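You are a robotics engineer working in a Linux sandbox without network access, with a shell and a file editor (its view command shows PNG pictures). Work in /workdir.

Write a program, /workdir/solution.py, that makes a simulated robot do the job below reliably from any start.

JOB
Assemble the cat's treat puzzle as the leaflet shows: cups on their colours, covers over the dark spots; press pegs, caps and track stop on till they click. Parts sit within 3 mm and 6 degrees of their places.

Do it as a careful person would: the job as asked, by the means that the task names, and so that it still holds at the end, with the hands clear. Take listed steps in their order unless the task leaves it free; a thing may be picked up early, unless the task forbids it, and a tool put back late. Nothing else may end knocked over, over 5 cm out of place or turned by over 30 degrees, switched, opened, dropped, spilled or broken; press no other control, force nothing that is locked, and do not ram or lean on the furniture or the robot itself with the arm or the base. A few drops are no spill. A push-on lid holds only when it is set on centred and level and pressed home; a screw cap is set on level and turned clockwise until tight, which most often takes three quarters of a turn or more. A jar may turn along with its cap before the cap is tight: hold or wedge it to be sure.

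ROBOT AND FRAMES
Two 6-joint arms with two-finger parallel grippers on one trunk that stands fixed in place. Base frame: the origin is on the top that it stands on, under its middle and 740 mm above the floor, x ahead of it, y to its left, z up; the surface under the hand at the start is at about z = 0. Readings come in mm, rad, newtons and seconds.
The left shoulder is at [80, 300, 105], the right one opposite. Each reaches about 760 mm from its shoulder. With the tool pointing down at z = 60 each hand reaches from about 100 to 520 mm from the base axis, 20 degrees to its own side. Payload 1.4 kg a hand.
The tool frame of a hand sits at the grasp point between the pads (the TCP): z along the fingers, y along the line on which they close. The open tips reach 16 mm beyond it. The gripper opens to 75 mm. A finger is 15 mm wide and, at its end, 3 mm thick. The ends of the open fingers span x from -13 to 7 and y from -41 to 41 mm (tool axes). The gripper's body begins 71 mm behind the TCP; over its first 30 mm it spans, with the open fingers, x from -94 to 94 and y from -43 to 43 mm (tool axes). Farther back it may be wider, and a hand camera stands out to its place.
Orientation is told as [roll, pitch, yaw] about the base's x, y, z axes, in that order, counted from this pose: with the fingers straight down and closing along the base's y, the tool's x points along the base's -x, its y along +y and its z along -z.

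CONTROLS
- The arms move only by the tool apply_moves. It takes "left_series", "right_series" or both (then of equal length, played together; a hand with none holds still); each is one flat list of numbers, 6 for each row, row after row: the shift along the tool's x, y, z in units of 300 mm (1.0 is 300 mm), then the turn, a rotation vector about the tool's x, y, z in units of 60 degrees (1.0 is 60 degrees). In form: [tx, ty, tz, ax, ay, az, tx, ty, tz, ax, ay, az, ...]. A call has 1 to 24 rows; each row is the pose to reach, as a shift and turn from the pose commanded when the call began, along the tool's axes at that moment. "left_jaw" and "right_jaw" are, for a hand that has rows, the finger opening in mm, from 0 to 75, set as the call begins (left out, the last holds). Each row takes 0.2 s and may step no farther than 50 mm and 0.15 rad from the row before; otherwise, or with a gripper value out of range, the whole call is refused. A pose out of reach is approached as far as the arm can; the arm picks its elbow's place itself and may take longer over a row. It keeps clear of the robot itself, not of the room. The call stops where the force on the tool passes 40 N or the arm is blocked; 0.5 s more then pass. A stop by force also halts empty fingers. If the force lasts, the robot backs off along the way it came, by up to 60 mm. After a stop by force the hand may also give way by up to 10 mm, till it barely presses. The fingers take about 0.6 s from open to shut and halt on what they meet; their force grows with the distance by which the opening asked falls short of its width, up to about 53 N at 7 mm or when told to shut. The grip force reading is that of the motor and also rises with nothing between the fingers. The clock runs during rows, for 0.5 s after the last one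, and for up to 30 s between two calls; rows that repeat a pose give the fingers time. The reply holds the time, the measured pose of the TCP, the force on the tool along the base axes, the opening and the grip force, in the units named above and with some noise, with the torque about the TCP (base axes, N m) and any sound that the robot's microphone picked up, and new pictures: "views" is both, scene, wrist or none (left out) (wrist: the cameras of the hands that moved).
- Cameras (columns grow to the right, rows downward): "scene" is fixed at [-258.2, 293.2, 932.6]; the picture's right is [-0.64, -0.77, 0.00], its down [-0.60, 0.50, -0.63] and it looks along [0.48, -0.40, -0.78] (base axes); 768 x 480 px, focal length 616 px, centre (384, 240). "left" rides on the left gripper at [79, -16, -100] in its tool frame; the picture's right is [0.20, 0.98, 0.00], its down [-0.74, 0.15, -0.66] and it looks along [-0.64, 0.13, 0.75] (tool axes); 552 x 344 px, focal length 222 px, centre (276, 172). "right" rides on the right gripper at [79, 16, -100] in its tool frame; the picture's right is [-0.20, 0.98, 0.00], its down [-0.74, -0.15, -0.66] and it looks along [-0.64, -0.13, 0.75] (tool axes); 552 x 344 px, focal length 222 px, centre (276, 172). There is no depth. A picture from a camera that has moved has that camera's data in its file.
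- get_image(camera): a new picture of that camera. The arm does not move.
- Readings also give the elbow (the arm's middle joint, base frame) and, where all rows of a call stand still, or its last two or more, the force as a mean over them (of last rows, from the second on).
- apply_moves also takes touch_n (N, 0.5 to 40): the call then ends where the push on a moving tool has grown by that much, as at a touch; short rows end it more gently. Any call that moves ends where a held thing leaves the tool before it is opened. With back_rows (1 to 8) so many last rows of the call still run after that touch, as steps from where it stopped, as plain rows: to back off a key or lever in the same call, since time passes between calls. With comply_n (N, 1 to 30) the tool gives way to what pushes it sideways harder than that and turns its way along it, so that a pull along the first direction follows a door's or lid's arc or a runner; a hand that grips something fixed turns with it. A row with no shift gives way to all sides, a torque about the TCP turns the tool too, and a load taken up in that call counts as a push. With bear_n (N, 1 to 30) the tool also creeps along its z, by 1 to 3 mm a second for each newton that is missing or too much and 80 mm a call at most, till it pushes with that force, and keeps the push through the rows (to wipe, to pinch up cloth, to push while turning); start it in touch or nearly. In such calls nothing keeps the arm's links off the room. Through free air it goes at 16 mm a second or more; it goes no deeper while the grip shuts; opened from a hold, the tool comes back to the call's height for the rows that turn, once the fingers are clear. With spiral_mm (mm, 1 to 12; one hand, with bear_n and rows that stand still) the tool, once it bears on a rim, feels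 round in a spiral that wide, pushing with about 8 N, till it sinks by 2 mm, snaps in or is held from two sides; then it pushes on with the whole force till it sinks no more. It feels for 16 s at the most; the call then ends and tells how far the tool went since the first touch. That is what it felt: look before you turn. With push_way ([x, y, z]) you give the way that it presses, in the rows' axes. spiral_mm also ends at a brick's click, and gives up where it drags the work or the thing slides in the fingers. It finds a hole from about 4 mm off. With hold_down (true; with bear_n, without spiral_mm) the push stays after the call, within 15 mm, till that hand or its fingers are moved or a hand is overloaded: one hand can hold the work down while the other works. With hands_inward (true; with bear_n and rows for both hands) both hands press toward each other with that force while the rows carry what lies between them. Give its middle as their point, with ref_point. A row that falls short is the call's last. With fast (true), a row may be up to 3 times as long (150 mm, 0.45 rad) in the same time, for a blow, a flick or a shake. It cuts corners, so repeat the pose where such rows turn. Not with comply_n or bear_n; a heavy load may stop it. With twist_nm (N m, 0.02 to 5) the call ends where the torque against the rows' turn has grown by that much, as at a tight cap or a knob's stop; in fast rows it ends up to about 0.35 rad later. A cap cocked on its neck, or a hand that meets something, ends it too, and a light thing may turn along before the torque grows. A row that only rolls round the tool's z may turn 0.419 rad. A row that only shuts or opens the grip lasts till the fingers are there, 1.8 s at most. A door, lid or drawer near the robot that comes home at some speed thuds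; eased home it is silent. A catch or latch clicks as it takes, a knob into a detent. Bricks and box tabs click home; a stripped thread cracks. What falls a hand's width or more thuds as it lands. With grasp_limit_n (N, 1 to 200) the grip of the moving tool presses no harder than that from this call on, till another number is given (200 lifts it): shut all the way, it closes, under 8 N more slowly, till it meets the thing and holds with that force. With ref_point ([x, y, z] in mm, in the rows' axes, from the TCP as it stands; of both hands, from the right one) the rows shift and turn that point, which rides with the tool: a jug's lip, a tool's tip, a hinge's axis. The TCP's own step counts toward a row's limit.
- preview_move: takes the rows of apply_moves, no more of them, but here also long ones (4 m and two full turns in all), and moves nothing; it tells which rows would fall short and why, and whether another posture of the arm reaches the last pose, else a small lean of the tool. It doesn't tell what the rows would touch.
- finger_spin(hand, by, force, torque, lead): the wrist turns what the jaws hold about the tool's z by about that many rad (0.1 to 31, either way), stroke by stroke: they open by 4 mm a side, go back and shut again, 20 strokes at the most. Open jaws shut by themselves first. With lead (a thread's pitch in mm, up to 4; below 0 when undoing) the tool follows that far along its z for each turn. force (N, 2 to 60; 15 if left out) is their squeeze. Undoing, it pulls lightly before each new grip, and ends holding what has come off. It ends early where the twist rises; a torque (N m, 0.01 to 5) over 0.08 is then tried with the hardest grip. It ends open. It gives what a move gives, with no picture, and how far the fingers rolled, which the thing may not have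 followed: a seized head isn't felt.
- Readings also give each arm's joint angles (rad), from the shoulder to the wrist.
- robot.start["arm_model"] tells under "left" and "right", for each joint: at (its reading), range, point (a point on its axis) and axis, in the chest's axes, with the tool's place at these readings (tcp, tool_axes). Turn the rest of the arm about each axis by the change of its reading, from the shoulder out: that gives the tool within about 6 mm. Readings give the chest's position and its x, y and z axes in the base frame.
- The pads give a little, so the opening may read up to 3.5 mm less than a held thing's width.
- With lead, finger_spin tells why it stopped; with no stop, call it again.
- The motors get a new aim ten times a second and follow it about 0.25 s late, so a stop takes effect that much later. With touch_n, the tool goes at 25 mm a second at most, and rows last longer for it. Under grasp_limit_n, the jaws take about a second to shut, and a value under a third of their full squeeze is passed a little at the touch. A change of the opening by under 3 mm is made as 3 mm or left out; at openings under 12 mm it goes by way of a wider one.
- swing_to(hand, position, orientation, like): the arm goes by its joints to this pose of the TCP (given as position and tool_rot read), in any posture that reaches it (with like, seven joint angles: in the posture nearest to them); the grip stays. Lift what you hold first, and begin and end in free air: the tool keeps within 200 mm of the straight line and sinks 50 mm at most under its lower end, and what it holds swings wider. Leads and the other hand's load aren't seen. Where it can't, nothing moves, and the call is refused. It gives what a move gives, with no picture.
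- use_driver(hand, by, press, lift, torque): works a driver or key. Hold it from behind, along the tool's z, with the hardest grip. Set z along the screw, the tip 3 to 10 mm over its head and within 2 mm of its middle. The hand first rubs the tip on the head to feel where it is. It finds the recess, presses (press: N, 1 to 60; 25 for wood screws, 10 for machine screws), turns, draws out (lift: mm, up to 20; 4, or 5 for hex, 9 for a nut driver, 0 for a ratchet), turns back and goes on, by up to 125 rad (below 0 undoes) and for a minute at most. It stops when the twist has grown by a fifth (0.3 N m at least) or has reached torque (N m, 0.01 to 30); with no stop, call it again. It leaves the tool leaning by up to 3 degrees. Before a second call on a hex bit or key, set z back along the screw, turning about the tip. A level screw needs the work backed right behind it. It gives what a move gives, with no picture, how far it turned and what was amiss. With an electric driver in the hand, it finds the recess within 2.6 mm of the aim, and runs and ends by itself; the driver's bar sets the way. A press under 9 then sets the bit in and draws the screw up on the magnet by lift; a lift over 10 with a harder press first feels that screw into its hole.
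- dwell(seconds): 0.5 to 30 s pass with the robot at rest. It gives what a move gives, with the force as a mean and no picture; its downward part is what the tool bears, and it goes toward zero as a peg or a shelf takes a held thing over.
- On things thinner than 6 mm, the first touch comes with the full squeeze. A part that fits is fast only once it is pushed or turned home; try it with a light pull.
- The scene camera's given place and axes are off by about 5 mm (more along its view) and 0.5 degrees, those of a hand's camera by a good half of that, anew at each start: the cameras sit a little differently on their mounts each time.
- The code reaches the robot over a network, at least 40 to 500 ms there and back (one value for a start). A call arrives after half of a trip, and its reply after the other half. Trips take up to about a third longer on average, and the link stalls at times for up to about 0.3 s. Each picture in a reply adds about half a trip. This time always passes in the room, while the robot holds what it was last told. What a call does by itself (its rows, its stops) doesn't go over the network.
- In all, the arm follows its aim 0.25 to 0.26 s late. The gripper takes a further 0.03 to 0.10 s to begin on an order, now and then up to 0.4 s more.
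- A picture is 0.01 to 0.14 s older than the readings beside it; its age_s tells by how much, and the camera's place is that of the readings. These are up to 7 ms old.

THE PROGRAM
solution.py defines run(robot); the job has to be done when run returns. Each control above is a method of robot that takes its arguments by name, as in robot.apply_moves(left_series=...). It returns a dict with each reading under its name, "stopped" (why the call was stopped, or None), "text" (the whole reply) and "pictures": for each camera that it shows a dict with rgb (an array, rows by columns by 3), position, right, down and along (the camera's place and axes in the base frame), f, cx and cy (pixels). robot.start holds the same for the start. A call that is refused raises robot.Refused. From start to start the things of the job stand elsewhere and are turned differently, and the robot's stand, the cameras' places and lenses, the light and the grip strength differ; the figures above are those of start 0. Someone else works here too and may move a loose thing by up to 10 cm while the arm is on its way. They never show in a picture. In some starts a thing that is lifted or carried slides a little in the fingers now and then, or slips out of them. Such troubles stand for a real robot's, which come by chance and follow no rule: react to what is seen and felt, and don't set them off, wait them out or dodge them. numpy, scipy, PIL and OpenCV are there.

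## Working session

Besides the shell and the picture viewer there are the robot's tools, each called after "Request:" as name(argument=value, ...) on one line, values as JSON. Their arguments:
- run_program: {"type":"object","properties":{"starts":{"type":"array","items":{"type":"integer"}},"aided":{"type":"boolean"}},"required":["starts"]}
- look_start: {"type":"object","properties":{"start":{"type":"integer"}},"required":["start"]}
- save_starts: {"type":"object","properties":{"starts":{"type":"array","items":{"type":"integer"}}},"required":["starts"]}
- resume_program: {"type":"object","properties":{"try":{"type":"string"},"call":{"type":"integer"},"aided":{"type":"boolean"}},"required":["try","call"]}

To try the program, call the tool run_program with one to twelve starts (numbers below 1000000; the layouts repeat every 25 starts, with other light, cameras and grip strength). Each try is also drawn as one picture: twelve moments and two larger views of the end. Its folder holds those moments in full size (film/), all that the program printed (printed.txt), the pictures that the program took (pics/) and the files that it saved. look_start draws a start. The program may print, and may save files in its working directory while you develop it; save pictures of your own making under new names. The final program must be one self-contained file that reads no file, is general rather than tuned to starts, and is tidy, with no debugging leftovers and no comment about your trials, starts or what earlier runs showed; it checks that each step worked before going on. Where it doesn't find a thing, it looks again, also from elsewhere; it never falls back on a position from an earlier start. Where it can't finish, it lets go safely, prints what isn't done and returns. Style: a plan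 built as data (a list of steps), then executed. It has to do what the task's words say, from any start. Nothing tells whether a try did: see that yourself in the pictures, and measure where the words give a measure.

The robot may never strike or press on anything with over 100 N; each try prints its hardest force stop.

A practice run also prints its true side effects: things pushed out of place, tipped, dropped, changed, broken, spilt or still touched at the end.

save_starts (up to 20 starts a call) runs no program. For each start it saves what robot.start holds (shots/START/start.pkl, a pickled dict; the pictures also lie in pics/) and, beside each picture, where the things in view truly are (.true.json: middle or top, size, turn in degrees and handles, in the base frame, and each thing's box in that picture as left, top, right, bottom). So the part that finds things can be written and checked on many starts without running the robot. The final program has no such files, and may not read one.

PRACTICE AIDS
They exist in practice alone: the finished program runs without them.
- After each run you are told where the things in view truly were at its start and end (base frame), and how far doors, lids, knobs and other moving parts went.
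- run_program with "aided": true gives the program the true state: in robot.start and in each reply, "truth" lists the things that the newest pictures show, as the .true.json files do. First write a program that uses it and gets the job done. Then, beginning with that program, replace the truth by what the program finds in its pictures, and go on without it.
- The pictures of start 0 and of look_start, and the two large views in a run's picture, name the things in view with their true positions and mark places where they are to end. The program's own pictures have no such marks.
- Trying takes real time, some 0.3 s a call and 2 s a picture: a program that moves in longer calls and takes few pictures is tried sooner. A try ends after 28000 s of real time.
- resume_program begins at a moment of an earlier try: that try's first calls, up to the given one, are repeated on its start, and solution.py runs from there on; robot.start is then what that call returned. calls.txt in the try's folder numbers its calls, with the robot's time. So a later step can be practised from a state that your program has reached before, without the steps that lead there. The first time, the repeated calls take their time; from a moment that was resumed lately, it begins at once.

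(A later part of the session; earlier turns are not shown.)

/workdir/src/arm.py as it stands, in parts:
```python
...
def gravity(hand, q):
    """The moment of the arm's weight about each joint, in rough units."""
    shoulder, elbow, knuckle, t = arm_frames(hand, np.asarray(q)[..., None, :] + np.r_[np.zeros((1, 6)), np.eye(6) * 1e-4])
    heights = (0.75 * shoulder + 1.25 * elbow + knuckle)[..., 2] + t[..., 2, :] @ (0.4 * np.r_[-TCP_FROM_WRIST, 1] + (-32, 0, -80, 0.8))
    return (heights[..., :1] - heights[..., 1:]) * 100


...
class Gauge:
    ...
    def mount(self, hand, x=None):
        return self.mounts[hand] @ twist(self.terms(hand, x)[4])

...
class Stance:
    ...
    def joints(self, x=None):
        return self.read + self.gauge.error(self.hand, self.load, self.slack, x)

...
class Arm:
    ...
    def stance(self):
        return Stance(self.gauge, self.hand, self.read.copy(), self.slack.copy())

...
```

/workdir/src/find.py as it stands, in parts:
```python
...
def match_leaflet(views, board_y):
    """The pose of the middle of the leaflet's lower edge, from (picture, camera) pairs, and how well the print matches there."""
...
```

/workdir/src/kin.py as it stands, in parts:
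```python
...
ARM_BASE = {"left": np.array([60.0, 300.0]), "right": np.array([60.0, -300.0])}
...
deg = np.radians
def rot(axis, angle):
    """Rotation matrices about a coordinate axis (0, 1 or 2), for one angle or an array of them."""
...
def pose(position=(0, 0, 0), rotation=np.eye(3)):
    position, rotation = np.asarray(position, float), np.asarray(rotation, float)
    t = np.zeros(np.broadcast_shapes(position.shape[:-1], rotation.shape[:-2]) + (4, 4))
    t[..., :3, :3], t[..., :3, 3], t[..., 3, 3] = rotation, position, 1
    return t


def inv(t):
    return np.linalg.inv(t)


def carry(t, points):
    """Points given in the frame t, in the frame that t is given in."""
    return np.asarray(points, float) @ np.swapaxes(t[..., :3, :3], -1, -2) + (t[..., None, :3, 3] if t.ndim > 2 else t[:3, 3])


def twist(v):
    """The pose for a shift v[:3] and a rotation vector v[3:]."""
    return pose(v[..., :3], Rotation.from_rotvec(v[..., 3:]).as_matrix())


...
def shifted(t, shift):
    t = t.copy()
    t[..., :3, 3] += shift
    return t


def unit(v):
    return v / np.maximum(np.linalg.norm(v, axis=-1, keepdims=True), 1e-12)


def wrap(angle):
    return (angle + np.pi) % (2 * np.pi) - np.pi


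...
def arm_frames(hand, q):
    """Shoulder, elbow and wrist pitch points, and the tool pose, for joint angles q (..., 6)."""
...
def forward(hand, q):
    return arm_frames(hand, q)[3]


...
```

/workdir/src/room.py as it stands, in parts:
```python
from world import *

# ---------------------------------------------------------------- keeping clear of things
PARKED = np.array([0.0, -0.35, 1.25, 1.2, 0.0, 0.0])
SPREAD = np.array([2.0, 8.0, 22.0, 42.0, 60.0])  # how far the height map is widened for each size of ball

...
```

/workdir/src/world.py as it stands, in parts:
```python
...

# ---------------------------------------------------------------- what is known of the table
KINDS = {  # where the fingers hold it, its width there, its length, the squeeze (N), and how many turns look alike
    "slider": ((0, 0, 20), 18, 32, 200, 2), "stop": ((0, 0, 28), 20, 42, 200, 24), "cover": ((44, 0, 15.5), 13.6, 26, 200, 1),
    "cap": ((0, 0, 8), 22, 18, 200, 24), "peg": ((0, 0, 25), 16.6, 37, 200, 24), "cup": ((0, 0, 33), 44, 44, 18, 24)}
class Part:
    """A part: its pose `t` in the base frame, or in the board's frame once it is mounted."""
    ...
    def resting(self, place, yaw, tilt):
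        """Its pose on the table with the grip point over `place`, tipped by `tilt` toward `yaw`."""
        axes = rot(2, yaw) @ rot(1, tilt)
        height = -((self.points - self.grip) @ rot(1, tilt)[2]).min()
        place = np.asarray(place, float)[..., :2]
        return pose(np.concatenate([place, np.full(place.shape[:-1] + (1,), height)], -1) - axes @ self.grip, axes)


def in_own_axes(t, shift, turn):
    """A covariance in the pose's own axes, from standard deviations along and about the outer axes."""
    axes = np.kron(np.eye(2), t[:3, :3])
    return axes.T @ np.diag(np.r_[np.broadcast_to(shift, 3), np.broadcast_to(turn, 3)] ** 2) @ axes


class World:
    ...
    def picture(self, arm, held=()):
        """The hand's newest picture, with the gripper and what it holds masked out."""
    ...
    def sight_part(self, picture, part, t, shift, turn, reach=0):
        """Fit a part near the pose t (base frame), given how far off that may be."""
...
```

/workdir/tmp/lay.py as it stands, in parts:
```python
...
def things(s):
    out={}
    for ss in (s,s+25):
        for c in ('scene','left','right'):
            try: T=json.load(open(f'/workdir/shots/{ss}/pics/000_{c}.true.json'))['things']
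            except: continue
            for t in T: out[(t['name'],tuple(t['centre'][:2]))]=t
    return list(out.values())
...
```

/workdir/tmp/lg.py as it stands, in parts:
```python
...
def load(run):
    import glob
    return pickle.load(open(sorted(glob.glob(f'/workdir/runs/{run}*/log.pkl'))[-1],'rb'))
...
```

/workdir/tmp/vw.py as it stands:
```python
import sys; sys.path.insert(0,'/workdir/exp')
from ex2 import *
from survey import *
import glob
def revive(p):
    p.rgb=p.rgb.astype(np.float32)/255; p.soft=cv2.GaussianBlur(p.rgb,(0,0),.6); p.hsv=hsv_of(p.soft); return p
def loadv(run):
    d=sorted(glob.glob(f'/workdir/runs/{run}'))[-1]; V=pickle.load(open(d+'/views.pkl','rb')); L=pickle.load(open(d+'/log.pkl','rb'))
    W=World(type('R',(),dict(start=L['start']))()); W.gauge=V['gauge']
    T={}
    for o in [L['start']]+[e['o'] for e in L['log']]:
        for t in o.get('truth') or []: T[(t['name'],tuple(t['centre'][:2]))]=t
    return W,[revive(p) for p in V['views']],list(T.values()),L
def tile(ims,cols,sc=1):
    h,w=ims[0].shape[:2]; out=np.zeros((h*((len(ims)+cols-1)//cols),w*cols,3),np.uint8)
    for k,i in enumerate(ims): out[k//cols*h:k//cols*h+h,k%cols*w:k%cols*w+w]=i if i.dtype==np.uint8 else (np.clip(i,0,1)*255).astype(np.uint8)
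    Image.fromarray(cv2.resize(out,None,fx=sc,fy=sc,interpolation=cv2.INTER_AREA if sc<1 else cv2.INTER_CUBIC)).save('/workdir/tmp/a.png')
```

View /workdir/tmp/a.png

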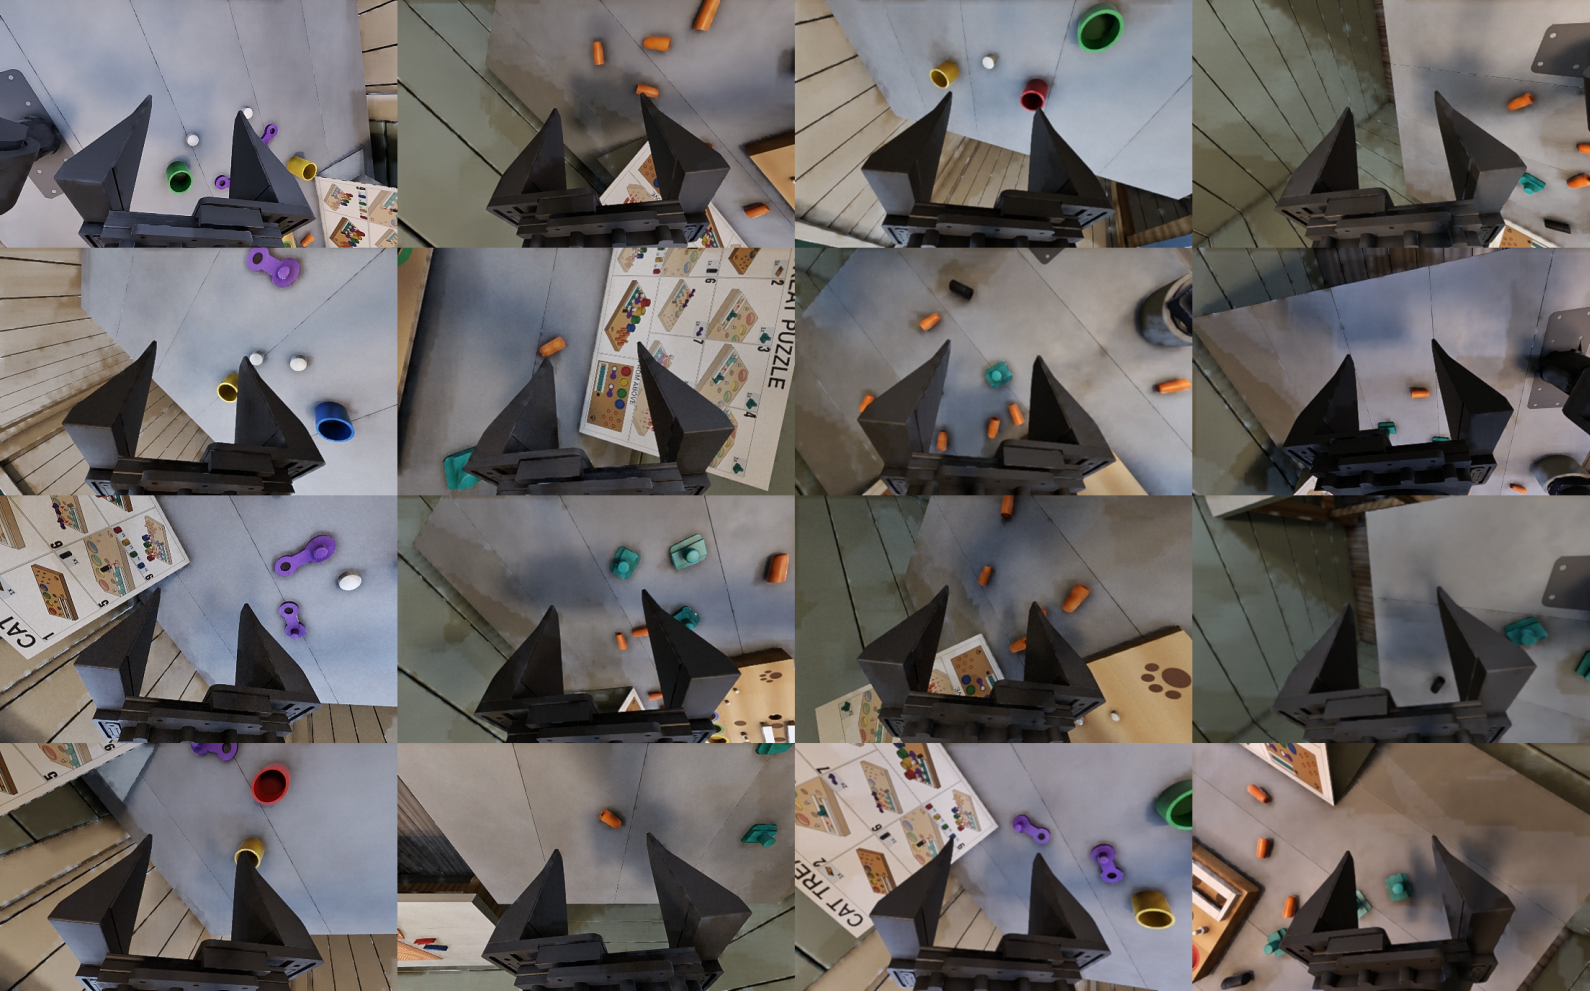

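```bash
cd /workdir; cat > src/spot.py <<'E'
from world import *

# ---------------------------------------------------------------- spotting loose parts
KIND_OF = {"teal": "slider", "black": "stop", "purple": "cover", "white": "cap", "orange": "peg", **dict.fromkeys(WELLS, "cup")}


def rod(a, b, radius):
    """A box round the line from a to b: its pose and half sizes."""
    along = unit(np.subtract(b, a) + 1e-6)
    across = unit(np.cross(along, (0.3, 0.9, 0.1)))
    return pose(np.add(a, b) / 2, np.c_[across, np.cross(along, across), along]), (radius, radius, np.linalg.norm(np.subtract(b, a)) / 2 + radius / 2)


def scenery(world, hand, q):
    """Boxes round the robot and the leaflet."""
    boxes = [rod((28, 0, 0), (-112, 0, 400), 32), rod((0, 0, 0), (0, 0, 60), 52)]
    boxes += [(t @ pose(rotation=rot(1, deg(28))) @ pose((0, 0, 150)), (7, 215, 154)) for t in world.leaflet]
    for name, base in ARM_BASE.items():
        shoulder, elbow, knuckle, tool = arm_frames(name, q if name == hand else PARKED)
        boxes += [(pose((*base, 0)), (43, 106, 12)), rod((*base, 20), (*base, 110), 52), rod(shoulder, elbow, 45), rod(elbow, knuckle, 50)]
        if name != hand:
            boxes.append(rod(knuckle, tool[:3, 3], 95))
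    return boxes


def behind(picture, camera, boxes):
    """Which pixels look at one of the boxes."""
    rays = picture.rays(np.stack(np.meshgrid(np.arange(0.5, picture.width, 2), np.arange(0.5, picture.height, 2)), -1)).astype(np.float32)
    hit = np.zeros(rays.shape[:2], bool)
    for t, half in boxes:
        local = inv(t) @ camera
        ways = rays @ local[:3, :3].T.astype(np.float32) + 1e-9
        ends = [(side * np.array(half) - local[:3, 3]).astype(np.float32) / ways for side in (-1, 1)]
        hit |= np.maximum(np.minimum(*ends).max(-1), 0) < np.maximum(*ends).min(-1)
    return cv2.resize(hit.astype(np.uint8), (picture.width, picture.height), interpolation=cv2.INTER_NEAREST)


def on_plane(picture, camera, pixel, height):
    way = camera[:3, :3] @ picture.rays(pixel)
    return camera[:3, 3] + way * (height - camera[2, 3]) / min(way[2], -1e-3)


def colour_mask(picture, colour, hidden):
    """The pixels that may belong to a part of this colour; white and black are judged against their surroundings."""
    if colour not in ("white", "black"):
        return (likeness(picture.hsv, colour) > 0.4) & (hidden == 0)
    value = picture.hsv[..., 2]
    grey = cv2.inpaint(cv2.resize((value * 255).astype(np.uint8), None, fx=0.25, fy=0.25), hidden[::4, ::4], 2, cv2.INPAINT_TELEA)
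    ratio = value * 255 / (cv2.resize(cv2.medianBlur(grey, 25), value.shape[::-1]) + 1.0)
    if colour == "white":
        mask = (ratio > 1.1) & (picture.hsv[..., 1] < 0.33)
    else:
        mask = (ratio < 0.55) & (picture.hsv[..., 1] * value < 0.1)
    return cv2.morphologyEx((mask & (hidden == 0)).astype(np.uint8), cv2.MORPH_OPEN, np.ones((3, 3), np.uint8)) > 0


def overlap(picture, part, seen_at, blob, hidden, corner):
    """How well the part's shadow image covers a blob in a window, and how far the blob's middle lies from its middle."""
    drawn = np.zeros(blob.shape, np.uint8)
    for shape in part.shapes:
        pixels = picture.hull(carry(seen_at, shape.points))[1] - corner
        cv2.fillConvexPoly(drawn, np.round(pixels * 8).astype(np.int32), 1, shift=3)
    whole = drawn.sum()
    drawn = (drawn > 0) & (hidden == 0)
    if drawn.sum() < max(0.45 * whole, 8):
        return 0.0, np.zeros(2)
    return (drawn & blob).sum() / (drawn | blob).sum(), (np.argwhere(blob).mean(0) - np.argwhere(drawn).mean(0))[::-1]


def spot(world, picture, colours, fallen=False):
    """The loose parts of these colours that a picture shows; with `fallen`, in any way of lying."""
    camera = picture.stance.camera()
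    board = [(world.gauge.board() @ pose((0, 0, -14)), (184, 104, 18)), (world.gauge.board() @ pose((-88, TRACK, 5)), (94, 32, 8))]
    hidden = picture.hidden | behind(picture, camera, scenery(world, picture.stance.hand, picture.stance.joints()) + board)
    hidden = cv2.copyMakeBorder((hidden > 0).astype(np.uint8), 60, 60, 60, 60, cv2.BORDER_CONSTANT, value=1)
    found = []
    for colour in colours:
        mask = colour_mask(picture, colour, hidden[60:-60, 60:-60])
        count, labels, stats, middles = cv2.connectedComponentsWithStats(cv2.morphologyEx(mask.astype(np.uint8), cv2.MORPH_CLOSE, np.ones((3, 3), np.uint8)))
        labels = np.pad(labels, 60)
        for n in range(1, count):
            part = Part(KIND_OF[colour], colour)
            place = on_plane(picture, camera, middles[n], 12)
            far = np.linalg.norm(place - camera[:3, 3])
            scale = picture.f / carry(inv(camera), place)[2]
            size = stats[n, 4] / scale ** 2 / np.ptp(part.points, axis=0)[[0, 2]].prod()
            if not (far < 520 and camera[2, 3] > 0.33 * far and -60 < place[0] < 725 and 0.2 < size < 4 and stats[n, 4] > 30):
                continue
            corner, pad = stats[n, :2], min(int(25 * scale), 60)
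            window = np.s_[corner[1] + 60 - pad:corner[1] + 60 + stats[n, 3] + pad, corner[0] + 60 - pad:corner[0] + 60 + stats[n, 2] + pad]
            blob, tries = labels[window] == n, []
            for t in part.rests(fallen):
                pixel = middles[n]
                for _ in range(2):
                    middle = carry(t, part.points).mean(0)
                    t = shifted(t, on_plane(picture, camera, pixel, middle[2]) - middle)
                    score, off = overlap(picture, part, inv(camera) @ t, blob, hidden[window], corner - pad)
                    pixel = pixel + off
                tries.append((score, t))
            tries.sort(key=lambda o: -o[0])
            fits = [world.sight_part(picture, part, t, (5, 5, 0.3), (0.003, 0.003, 0.2)) for score, t in tries[:4] if score > max(0.45, tries[0][0] - 0.1)]
            if fits:
                fit = max(fits, key=lambda f: f.agree * f.share)
                part.t, part.far, part.fit = fit.pose, far, fit
                part.match = overlap(picture, part, fit.t, blob, hidden[window], corner - pad)[0]
                found.append(part)
    return found
E
python - <<'E'
s=open('/workdir/src/world.py').read()
s=s.replace('''

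def in_own_axes''','''
    def rests(self, fallen):
        """The poses in which it may lie on the table."""
        lying = {"peg": 94, "stop": 90}.get(self.kind)
        tilts = (0, lying or 90, 180) if fallen else (0, lying) if lying else (0,)
        turns = {tilt: 24 if tilt % 180 else 24 // self.symmetry for tilt in tilts}
        return [self.resting((0, 0), k * np.pi / 12, deg(tilt)) for tilt, count in turns.items() for k in range(count)]


def in_own_axes''')
s=s.replace("# ---------------------------------------------------------------- what is known of the table\n","# ---------------------------------------------------------------- what is known of the table\nPARKED = np.array([0.0, -0.35, 1.25, 1.2, 0.0, 0.0])\n")
open('/workdir/src/world.py','w').write(s)
s=open('/workdir/src/room.py').read()
s=s.replace("PARKED = np.array([0.0, -0.35, 1.25, 1.2, 0.0, 0.0])\n","").replace("from world import *","from spot import *")
open('/workdir/src/room.py','w').write(s)
E
cat > tmp/t5.py <<'E'
from vw import *
import time
out={}
for s in map(int,sys.argv[1:]):
    W,V,T,L=loadv('016_start%d'%s); g=W.gauge; t0=time.time()
    sc=Picture(L['log'][-1]['o']['pictures']['scene'])
    sheet=carry(pose((545,g.x[-2],0)),block((0,70,140),(-150,0,150),(0,))); sheet[:,2]=(sheet[:,0]-545)*1.88
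    def sees(p):
        c=carry(inv(p.stance.camera()),sheet); px=p.project(c); return (p.inside(px)&(p.at(p.hidden,px)==0)&(c[:,2]>50)).sum()
    best=sorted(V,key=sees)[-3:]
    leaf,score=match_leaflet([(p,p.stance.camera()) for p in best]+[(sc,sc.place)],g.x[-2]); W.leaflet=[leaf]
    print(s,[sees(p) for p in best],leaf[:2,3].round(),np.degrees(np.arctan2(leaf[1,0],leaf[0,0])).round(1),round(score,2),[(t['centre'],t['yaw']) for t in T if 'leaflet' in t['name']],'%.1fs'%(time.time()-t0),end=' '); t0=time.time()
    S=[(k,p) for k,v in enumerate(V) for p in spot(W,v,KIND_OF)]; print(len(S),'%.1fs'%(time.time()-t0))
    out[s]=([dict(k=k,colour=p.colour,t=p.t,c=carry(p.t,(23*(p.kind=='cover'),0,p.length/2)),far=p.far,agree=p.fit.agree,seen=p.fit.seen,match=p.match,cam=p.fit.t) for k,p in S],T,leaf)
pickle.dump(out,open('sight%s.pkl'%sys.argv[1],'wb'))
E
cd tmp; (python t5.py 0 1 2 3 & python t5.py 4 5 6 7; wait); python -c "
from lay import things
print([t for t in things(0) if 'peg' in t['name']][0])"
```

```text
0 [np.int64(5), np.int64(5), np.int64(6)] [ 549. -274.] -3.4 0.86 [] 5.4s 147 17.6s
1 [np.int64(4), np.int64(5), np.int64(5)] [549. -98.] 5.2 0.6 [] 3.2s 146 17.8s
2 [np.int64(3), np.int64(5), np.int64(6)] [565. 333.] 0.6 0.79 [] 3.8s 152 18.5s
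3 [np.int64(5), np.int64(5), np.int64(6)] [556. 120.] 5.2 0.78 [] 4.3s 146 16.3s
4 [np.int64(5), np.int64(7), np.int64(7)] [547. -90.] -5.2 0.69 [] 5.7s 140 17.7s
5 [np.int64(5), np.int64(5), np.int64(6)] [523. -81.] 4.6 0.72 [] 3.6s 165 19.3s
6 [np.int64(5), np.int64(5), np.int64(7)] [ 538. -201.] 2.3 0.77 [] 3.1s 136 18.2s
7 [np.int64(3), np.int64(3), np.int64(4)] [565. -56.] 1.1 0.57 [] 3.5s 157 20.7s
{'name': 'orange peg', 'centre': [485.0, -554.0, 8.0], 'size': [18.0, 18.0, 37.0], 'yaw': 124.0, 'tilt': 94, 'foot_top_z': [-2.0, 19.0], 'box': [274, 241, 294, 259]}
```

```bash
cd /workdir/tmp; cat > t6.py <<'E'
from vw import *
O={**pickle.load(open('sight0.pkl','rb')),**pickle.load(open('sight4.pkl','rb'))}
from collections import defaultdict
good=defaultdict(list); bad=defaultdict(list); dirs=defaultdict(lambda:[0,0])
for s,(S,T,leaf) in O.items():
    for d in S:
        kind=KIND_OF[d['colour']]; tt=[t for t in T if kind in t['name'] and (kind!='cup' or d['colour'] in t['name']) and np.linalg.norm(np.array(t['centre'])-d['c'])<32]
        row=(d['match'],d['agree']/max(d['seen'],1),d['agree'],d['far'],s,d['k'],*d['c'][:2])
        if tt:
            good[kind].append(row); t=tt[0]
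            if d['match']>.6:
              if kind in('peg','stop'): e=wrap(np.arctan2(d['t'][1,2],d['t'][0,2])-deg(t['yaw'])); dirs[kind][int(abs(e)<.3 or (kind=='stop' and abs(e)>2.85))]+=1
              if kind in('slider','cover'): e=wrap(np.arctan2(d['t'][1,0],d['t'][0,0])-deg(t['yaw'])); dirs[kind][int(abs(e)<.2 or (kind=='slider' and abs(e)>2.95))]+=1
        else:
            mates=[e for e in S if e['colour']==d['colour'] and np.linalg.norm(e['c']-d['c'])<30]
            bad[kind].append(row+(len(mates),))
for k in good:
    G=np.array(good[k]); print(k,len(G),'match',np.percentile(G[:,0],[5,25,50]),'share',np.percentile(G[:,1],[5,25,50]),'dir',dirs[k])
    B=np.array(bad[k]).reshape(-1,9); B=B[B[:,0]>.55]
    if k=='peg': B=B[B[:,-1]<2]
    print('  bad',len(bad[k]),len(B)); print(B[np.argsort(-B[:,0]*B[:,1])][:6])
E
python t6.py
```

```text
cover 73 match [0.57 0.8  0.88] share [0.65 0.89 0.94] dir [5, 63]
  bad 5 3
[[  0.9    0.99  75.   299.39   1.    10.   539.99 233.31   5.  ]
 [  0.73   0.92  11.   479.32   5.    14.   451.42 261.77   9.  ]
 [  0.58   0.74  17.   343.32   1.     2.   159.9  261.04   1.  ]]
peg 223 match [0.   0.77 0.83] share [0.74 0.89 0.96] dir [17, 191]
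  bad 108 0
[]
cup 139 match [0.   0.72 0.81] share [0.33 0.65 0.8 ] dir [0, 0]
  bad 3 2
[[  0.79   0.66  31.   319.22   1.     8.   274.36 494.1    2.  ]
 [  0.77   0.63  31.   380.44   1.     8.   463.72 493.97   1.  ]]
cap 47 match [0.48 0.54 0.66] share [0.43 0.55 0.79] dir [0, 0]
  bad 312 146
[[   0.76    0.92   22.    356.38    1.      2.    369.84  453.79    2.  ]
 [   0.73    0.9    19.    318.44    1.     10.    586.14  327.23    1.  ]
 [   0.75    0.67   12.    420.65    7.      7.    603.09  151.71    1.  ]
 [   0.76    0.53    9.    282.88    7.     22.    467.22 -476.91    1.  ]
 [   0.8     0.47    7.    491.51    5.      2.    285.85  258.6     2.  ]
 [   0.61    0.57   13.    314.96    1.      8.    374.16  460.37    2.  ]]
slider 124 match [0.   0.79 0.85] share [0.43 0.84 0.92] dir [2, 107]
  bad 0 0
[]
stop 51 match [0.58 0.72 0.79] share [0.5  0.64 0.83] dir [3, 45]
  bad 104 51
[[   0.64    0.64   21.    271.61    3.     19.    320.29 -289.65    1.  ]
 [   0.8     0.5    18.    341.59    6.     16.    583.5  -413.91    1.  ]
 [   0.72    0.54   13.    331.46    0.      8.    215.2   127.36    3.  ]
 [   0.71    0.54   13.    327.18    1.      8.    272.01  524.61    1.  ]
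 [   0.68    0.56   19.    324.57    2.      1.    339.08  551.73    4.  ]
 [   0.6     0.57   12.    418.01    5.     21.     -3.15 -776.7     2.  ]]
```

```bash
cd /workdir/tmp; cat > cal3.py <<'E'
from vw import *
D=[]
for s in range(8):
    W,V,T,L=loadv('016_start%d'%s); g=W.gauge; b=[t for t in T if 'board' in t['name']][0]
    print(s,'sd',np.sqrt(np.diag(g.cov)[-3:])*[1,1,57.3],'err',g.x[-3:-1]-b['centre'][:2],np.degrees(wrap(g.x[-1]-deg(b['yaw']))).round(1))
    for h in HANDS:
        obs=[]
        for p in V:
            if p.stance.hand!=h: continue
            guess=inv(p.stance.camera())@g.board(); sp=np.array([20,20,20,.1,.1,.1]); f=fit_outline(p,BOARD,guess,sp,(8,6,4,2.5,2))
            if f.agree>150 and f.share>.55: obs.append((p.stance.read,p.stance.slack,f.t,f.cov))
        D.append(dict(s=s,h=h,obs=obs,mount=g.mount(h),board=np.r_[b['centre'][:2],deg(b['yaw'])]))
pickle.dump(D,open('cal3.pkl','wb')); print([len(d['obs']) for d in D])
E
python cal3.py; cat > cal4.py <<'E'
from vw import *
from scipy.optimize import least_squares
import kin
D=pickle.load(open('cal3.pkl','rb'))
for d in D:
    d['q']=np.array([o[0] for o in d['obs']]); d['sl']=np.array([o[1] for o in d['obs']]); d['G']=gravity(d['h'],d['q']); d['T']=np.array([o[2] for o in d['obs']])
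names='gain1 gain2 gain3 gain4 gain5 gain6 sag2 sag3 sag4 sag5 play1 play2 play3 play4 play5 play6 upper fore wrist bx by bz tcpx tcpy tcpz tilt'.split()
def res(z,d,c,raw=False):
    c=dict(zip(names,c)); gain=np.array([c['gain%d'%j] for j in range(1,7)])*1e-3
    sag=(np.array([0,.4+c['sag2'],2.8+c['sag3'],10.5+c['sag4'],-5.5+c['sag5'],0])+z[6:12]*[0,.6,1,4,4,0])*1e-3
    play=PLAY+np.array([c['play%d'%j] for j in range(1,7)])*1e-3+z[12:18]*(.0004+PLAY/4)
    q=d['q']+z[:6]*.035+sag*d['G']-play*d['sl']+gain*d['q']
    kin.UPPER,kin.FORE,kin.WRIST=264+c['upper'],252.24+c['fore'],74+c['wrist']
    t=forward(d['h'],q)@pose((c['tcpx'],c['tcpy'],c['tcpz'])); sg=1 if d['h']=='left' else -1
    t=shifted(t,(c['bx'],c['by']*sg,c['bz'])); base=np.r_[ARM_BASE[d['h']],0]
    ax=np.c_[-np.sin(q[:,0]),np.cos(q[:,0]),0*q[:,0]]*d['G'][:,1:2]*c['tilt']*1e-3
    t=pose(base)@twist(np.c_[0*ax,ax])@pose(-base)@t
    cam=t@d['mount']@twist(z[18:24]*[1,1,1,.004,.004,.004]); b=d['board']+z[24:27]*[.3,.3,.005]
    e=inv(cam)@pose((b[0],b[1],30),rot(2,b[2]))@inv(d['T'])
    r=np.c_[e[:,:3,3],Rotation.from_matrix(e[:,:3,:3]).as_rotvec()*300]
    return r if raw else np.r_[r.ravel()/.7,z]
def solve(c):
    Z=[least_squares(res,np.zeros(27),args=(d,c),loss='soft_l1',f_scale=2).x for d in D]; return Z
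c=np.zeros(len(names)); Z=solve(c); R=[res(z,d,c,True) for z,d in zip(Z,D)]
print('rms',np.concatenate(R).std(0),[round(float(r.std()),2) for r in R])
# shared terms by Schur complement
for it in range(2):
    Hs=np.eye(len(c))/25; gs=c/25; cost=0
    for z,d in zip(Z,D):
        r=res(z,d,c); w=1/np.sqrt(np.sqrt(1+(r/2)**2)); Jz=np.array([res(z+e*1e-3,d,c)-r for e in np.eye(27)]).T*1e3*w[:,None]; Jc=np.array([res(z,d,c+e*1e-3)-r for e in np.eye(len(c))]).T*1e3*w[:,None]
        A=Jc-Jz@np.linalg.solve(Jz.T@Jz,Jz.T@Jc); Hs+=A.T@A; gs=gs+A.T@(r*w); cost+=(r*w)@(r*w)
    if it==0: print('single',{n:(round(-gs[i]/Hs[i,i],1),round(gs[i]**2/Hs[i,i])) for i,n in enumerate(names) if gs[i]**2/Hs[i,i]>10},cost)
    c=c-np.linalg.solve(Hs,gs); Z=solve(c)
R=[res(z,d,c,True) for z,d in zip(Z,D)]; print('rms',np.concatenate(R).std(0),[round(float(r.std()),2) for r in R],cost)
print({n:'%.1f+-%.1f'%(v,s) for n,v,s in zip(names,c,np.sqrt(np.diag(np.linalg.inv(Hs))))}); print('z sd',np.std(Z,0))
E
python cal4.py
```

```text
0 sd [0.3  0.47 0.07] err [-9.85  0.98] 0.1
1 sd [0.34 0.41 0.06] err [-4.64 13.56] 3.1
2 sd [0.22 0.38 0.1 ] err [ 2.27 -2.46] 0.1
3 sd [0.37 0.55 0.1 ] err [-4.23  0.9 ] 0.4
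4 sd [0.29 0.43 0.06] err [-5.55 -0.85] -1.0
5 sd [0.47 0.58 0.09] err [ 3.8  12.65] 1.9
6 sd [0.32 0.45 0.07] err [ 1.31 -1.37] -0.0
7 sd [0.3  0.38 0.06] err [ 3.82 -3.66] -1.3
[9, 7, 7, 7, 8, 7, 7, 7, 9, 8, 7, 7, 10, 7, 8, 7]
rms [1.29 1.35 1.3  1.27 1.09 0.92] [1.23, 1.16, 1.52, 1.19, 0.99, 0.81, 1.17, 1.05, 0.9, 1.1, 1.23, 1.95, 1.37, 1.18, 1.13, 1.03]
single {'sag4': (np.float64(-4.7), 10), 'fore': (np.float64(0.9), 17)} 1650.9729281392242
rms [1.21 1.32 1.24 1.27 1.05 0.94] [1.19, 1.1, 1.38, 1.31, 1.0, 0.73, 1.12, 1.02, 0.84, 1.05, 1.12, 1.93, 1.38, 1.12, 1.16, 1.0] 1582.3849855474664
{'gain1': '0.1+-0.6', 'gain2': '2.9+-4.3', 'gain3': '-3.1+-2.2', 'gain4': '-3.0+-2.1', 'gain5': '-0.7+-2.1', 'gain6': '-0.1+-0.2', 'sag2': '-0.4+-1.3', 'sag3': '-1.6+-1.1', 'sag4': '-6.0+-2.2', 'sag5': '-1.0+-4.2', 'play1': '-1.2+-0.4', 'play2': '-0.8+-0.3', 'play3': '-0.2+-0.3', 'play4': '-0.1+-0.3', 'play5': '-0.0+-0.3', 'play6': '-0.9+-0.3', 'upper': '2.1+-1.5', 'fore': '1.7+-0.6', 'wrist': '0.0+-0.6', 'bx': '0.1+-0.4', 'by': '0.5+-0.4', 'bz': '-3.4+-1.6', 'tcpx': '0.5+-0.3', 'tcpy': '-0.1+-0.3', 'tcpz': '0.2+-0.4', 'tilt': '-0.4+-1.2'}
z sd [0.56 0.51 0.41 1.06 0.74 1.06 0.   1.42 0.45 0.63 1.65 0.   0.9  1.05 0.71 0.49 1.59 0.69 0.46 1.65 1.76 0.38 0.35 0.51 5.85 1.93 3.25]
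```

```bash
cd /workdir; ls; wc -l *.py exp/*.py
```

```text
exp
pics
runs
shots
solution.py
src
start0
tmp
   27 solution.py
   50 exp/base.py
   17 exp/dev.py
  109 exp/ex.py
   53 exp/ex2.py
  256 total
```

```bash
cd /workdir; cat kin.py see.py models.py
```

```text
cat: kin.py: No such file or directory
cat: see.py: No such file or directory
cat: models.py: No such file or directory
```

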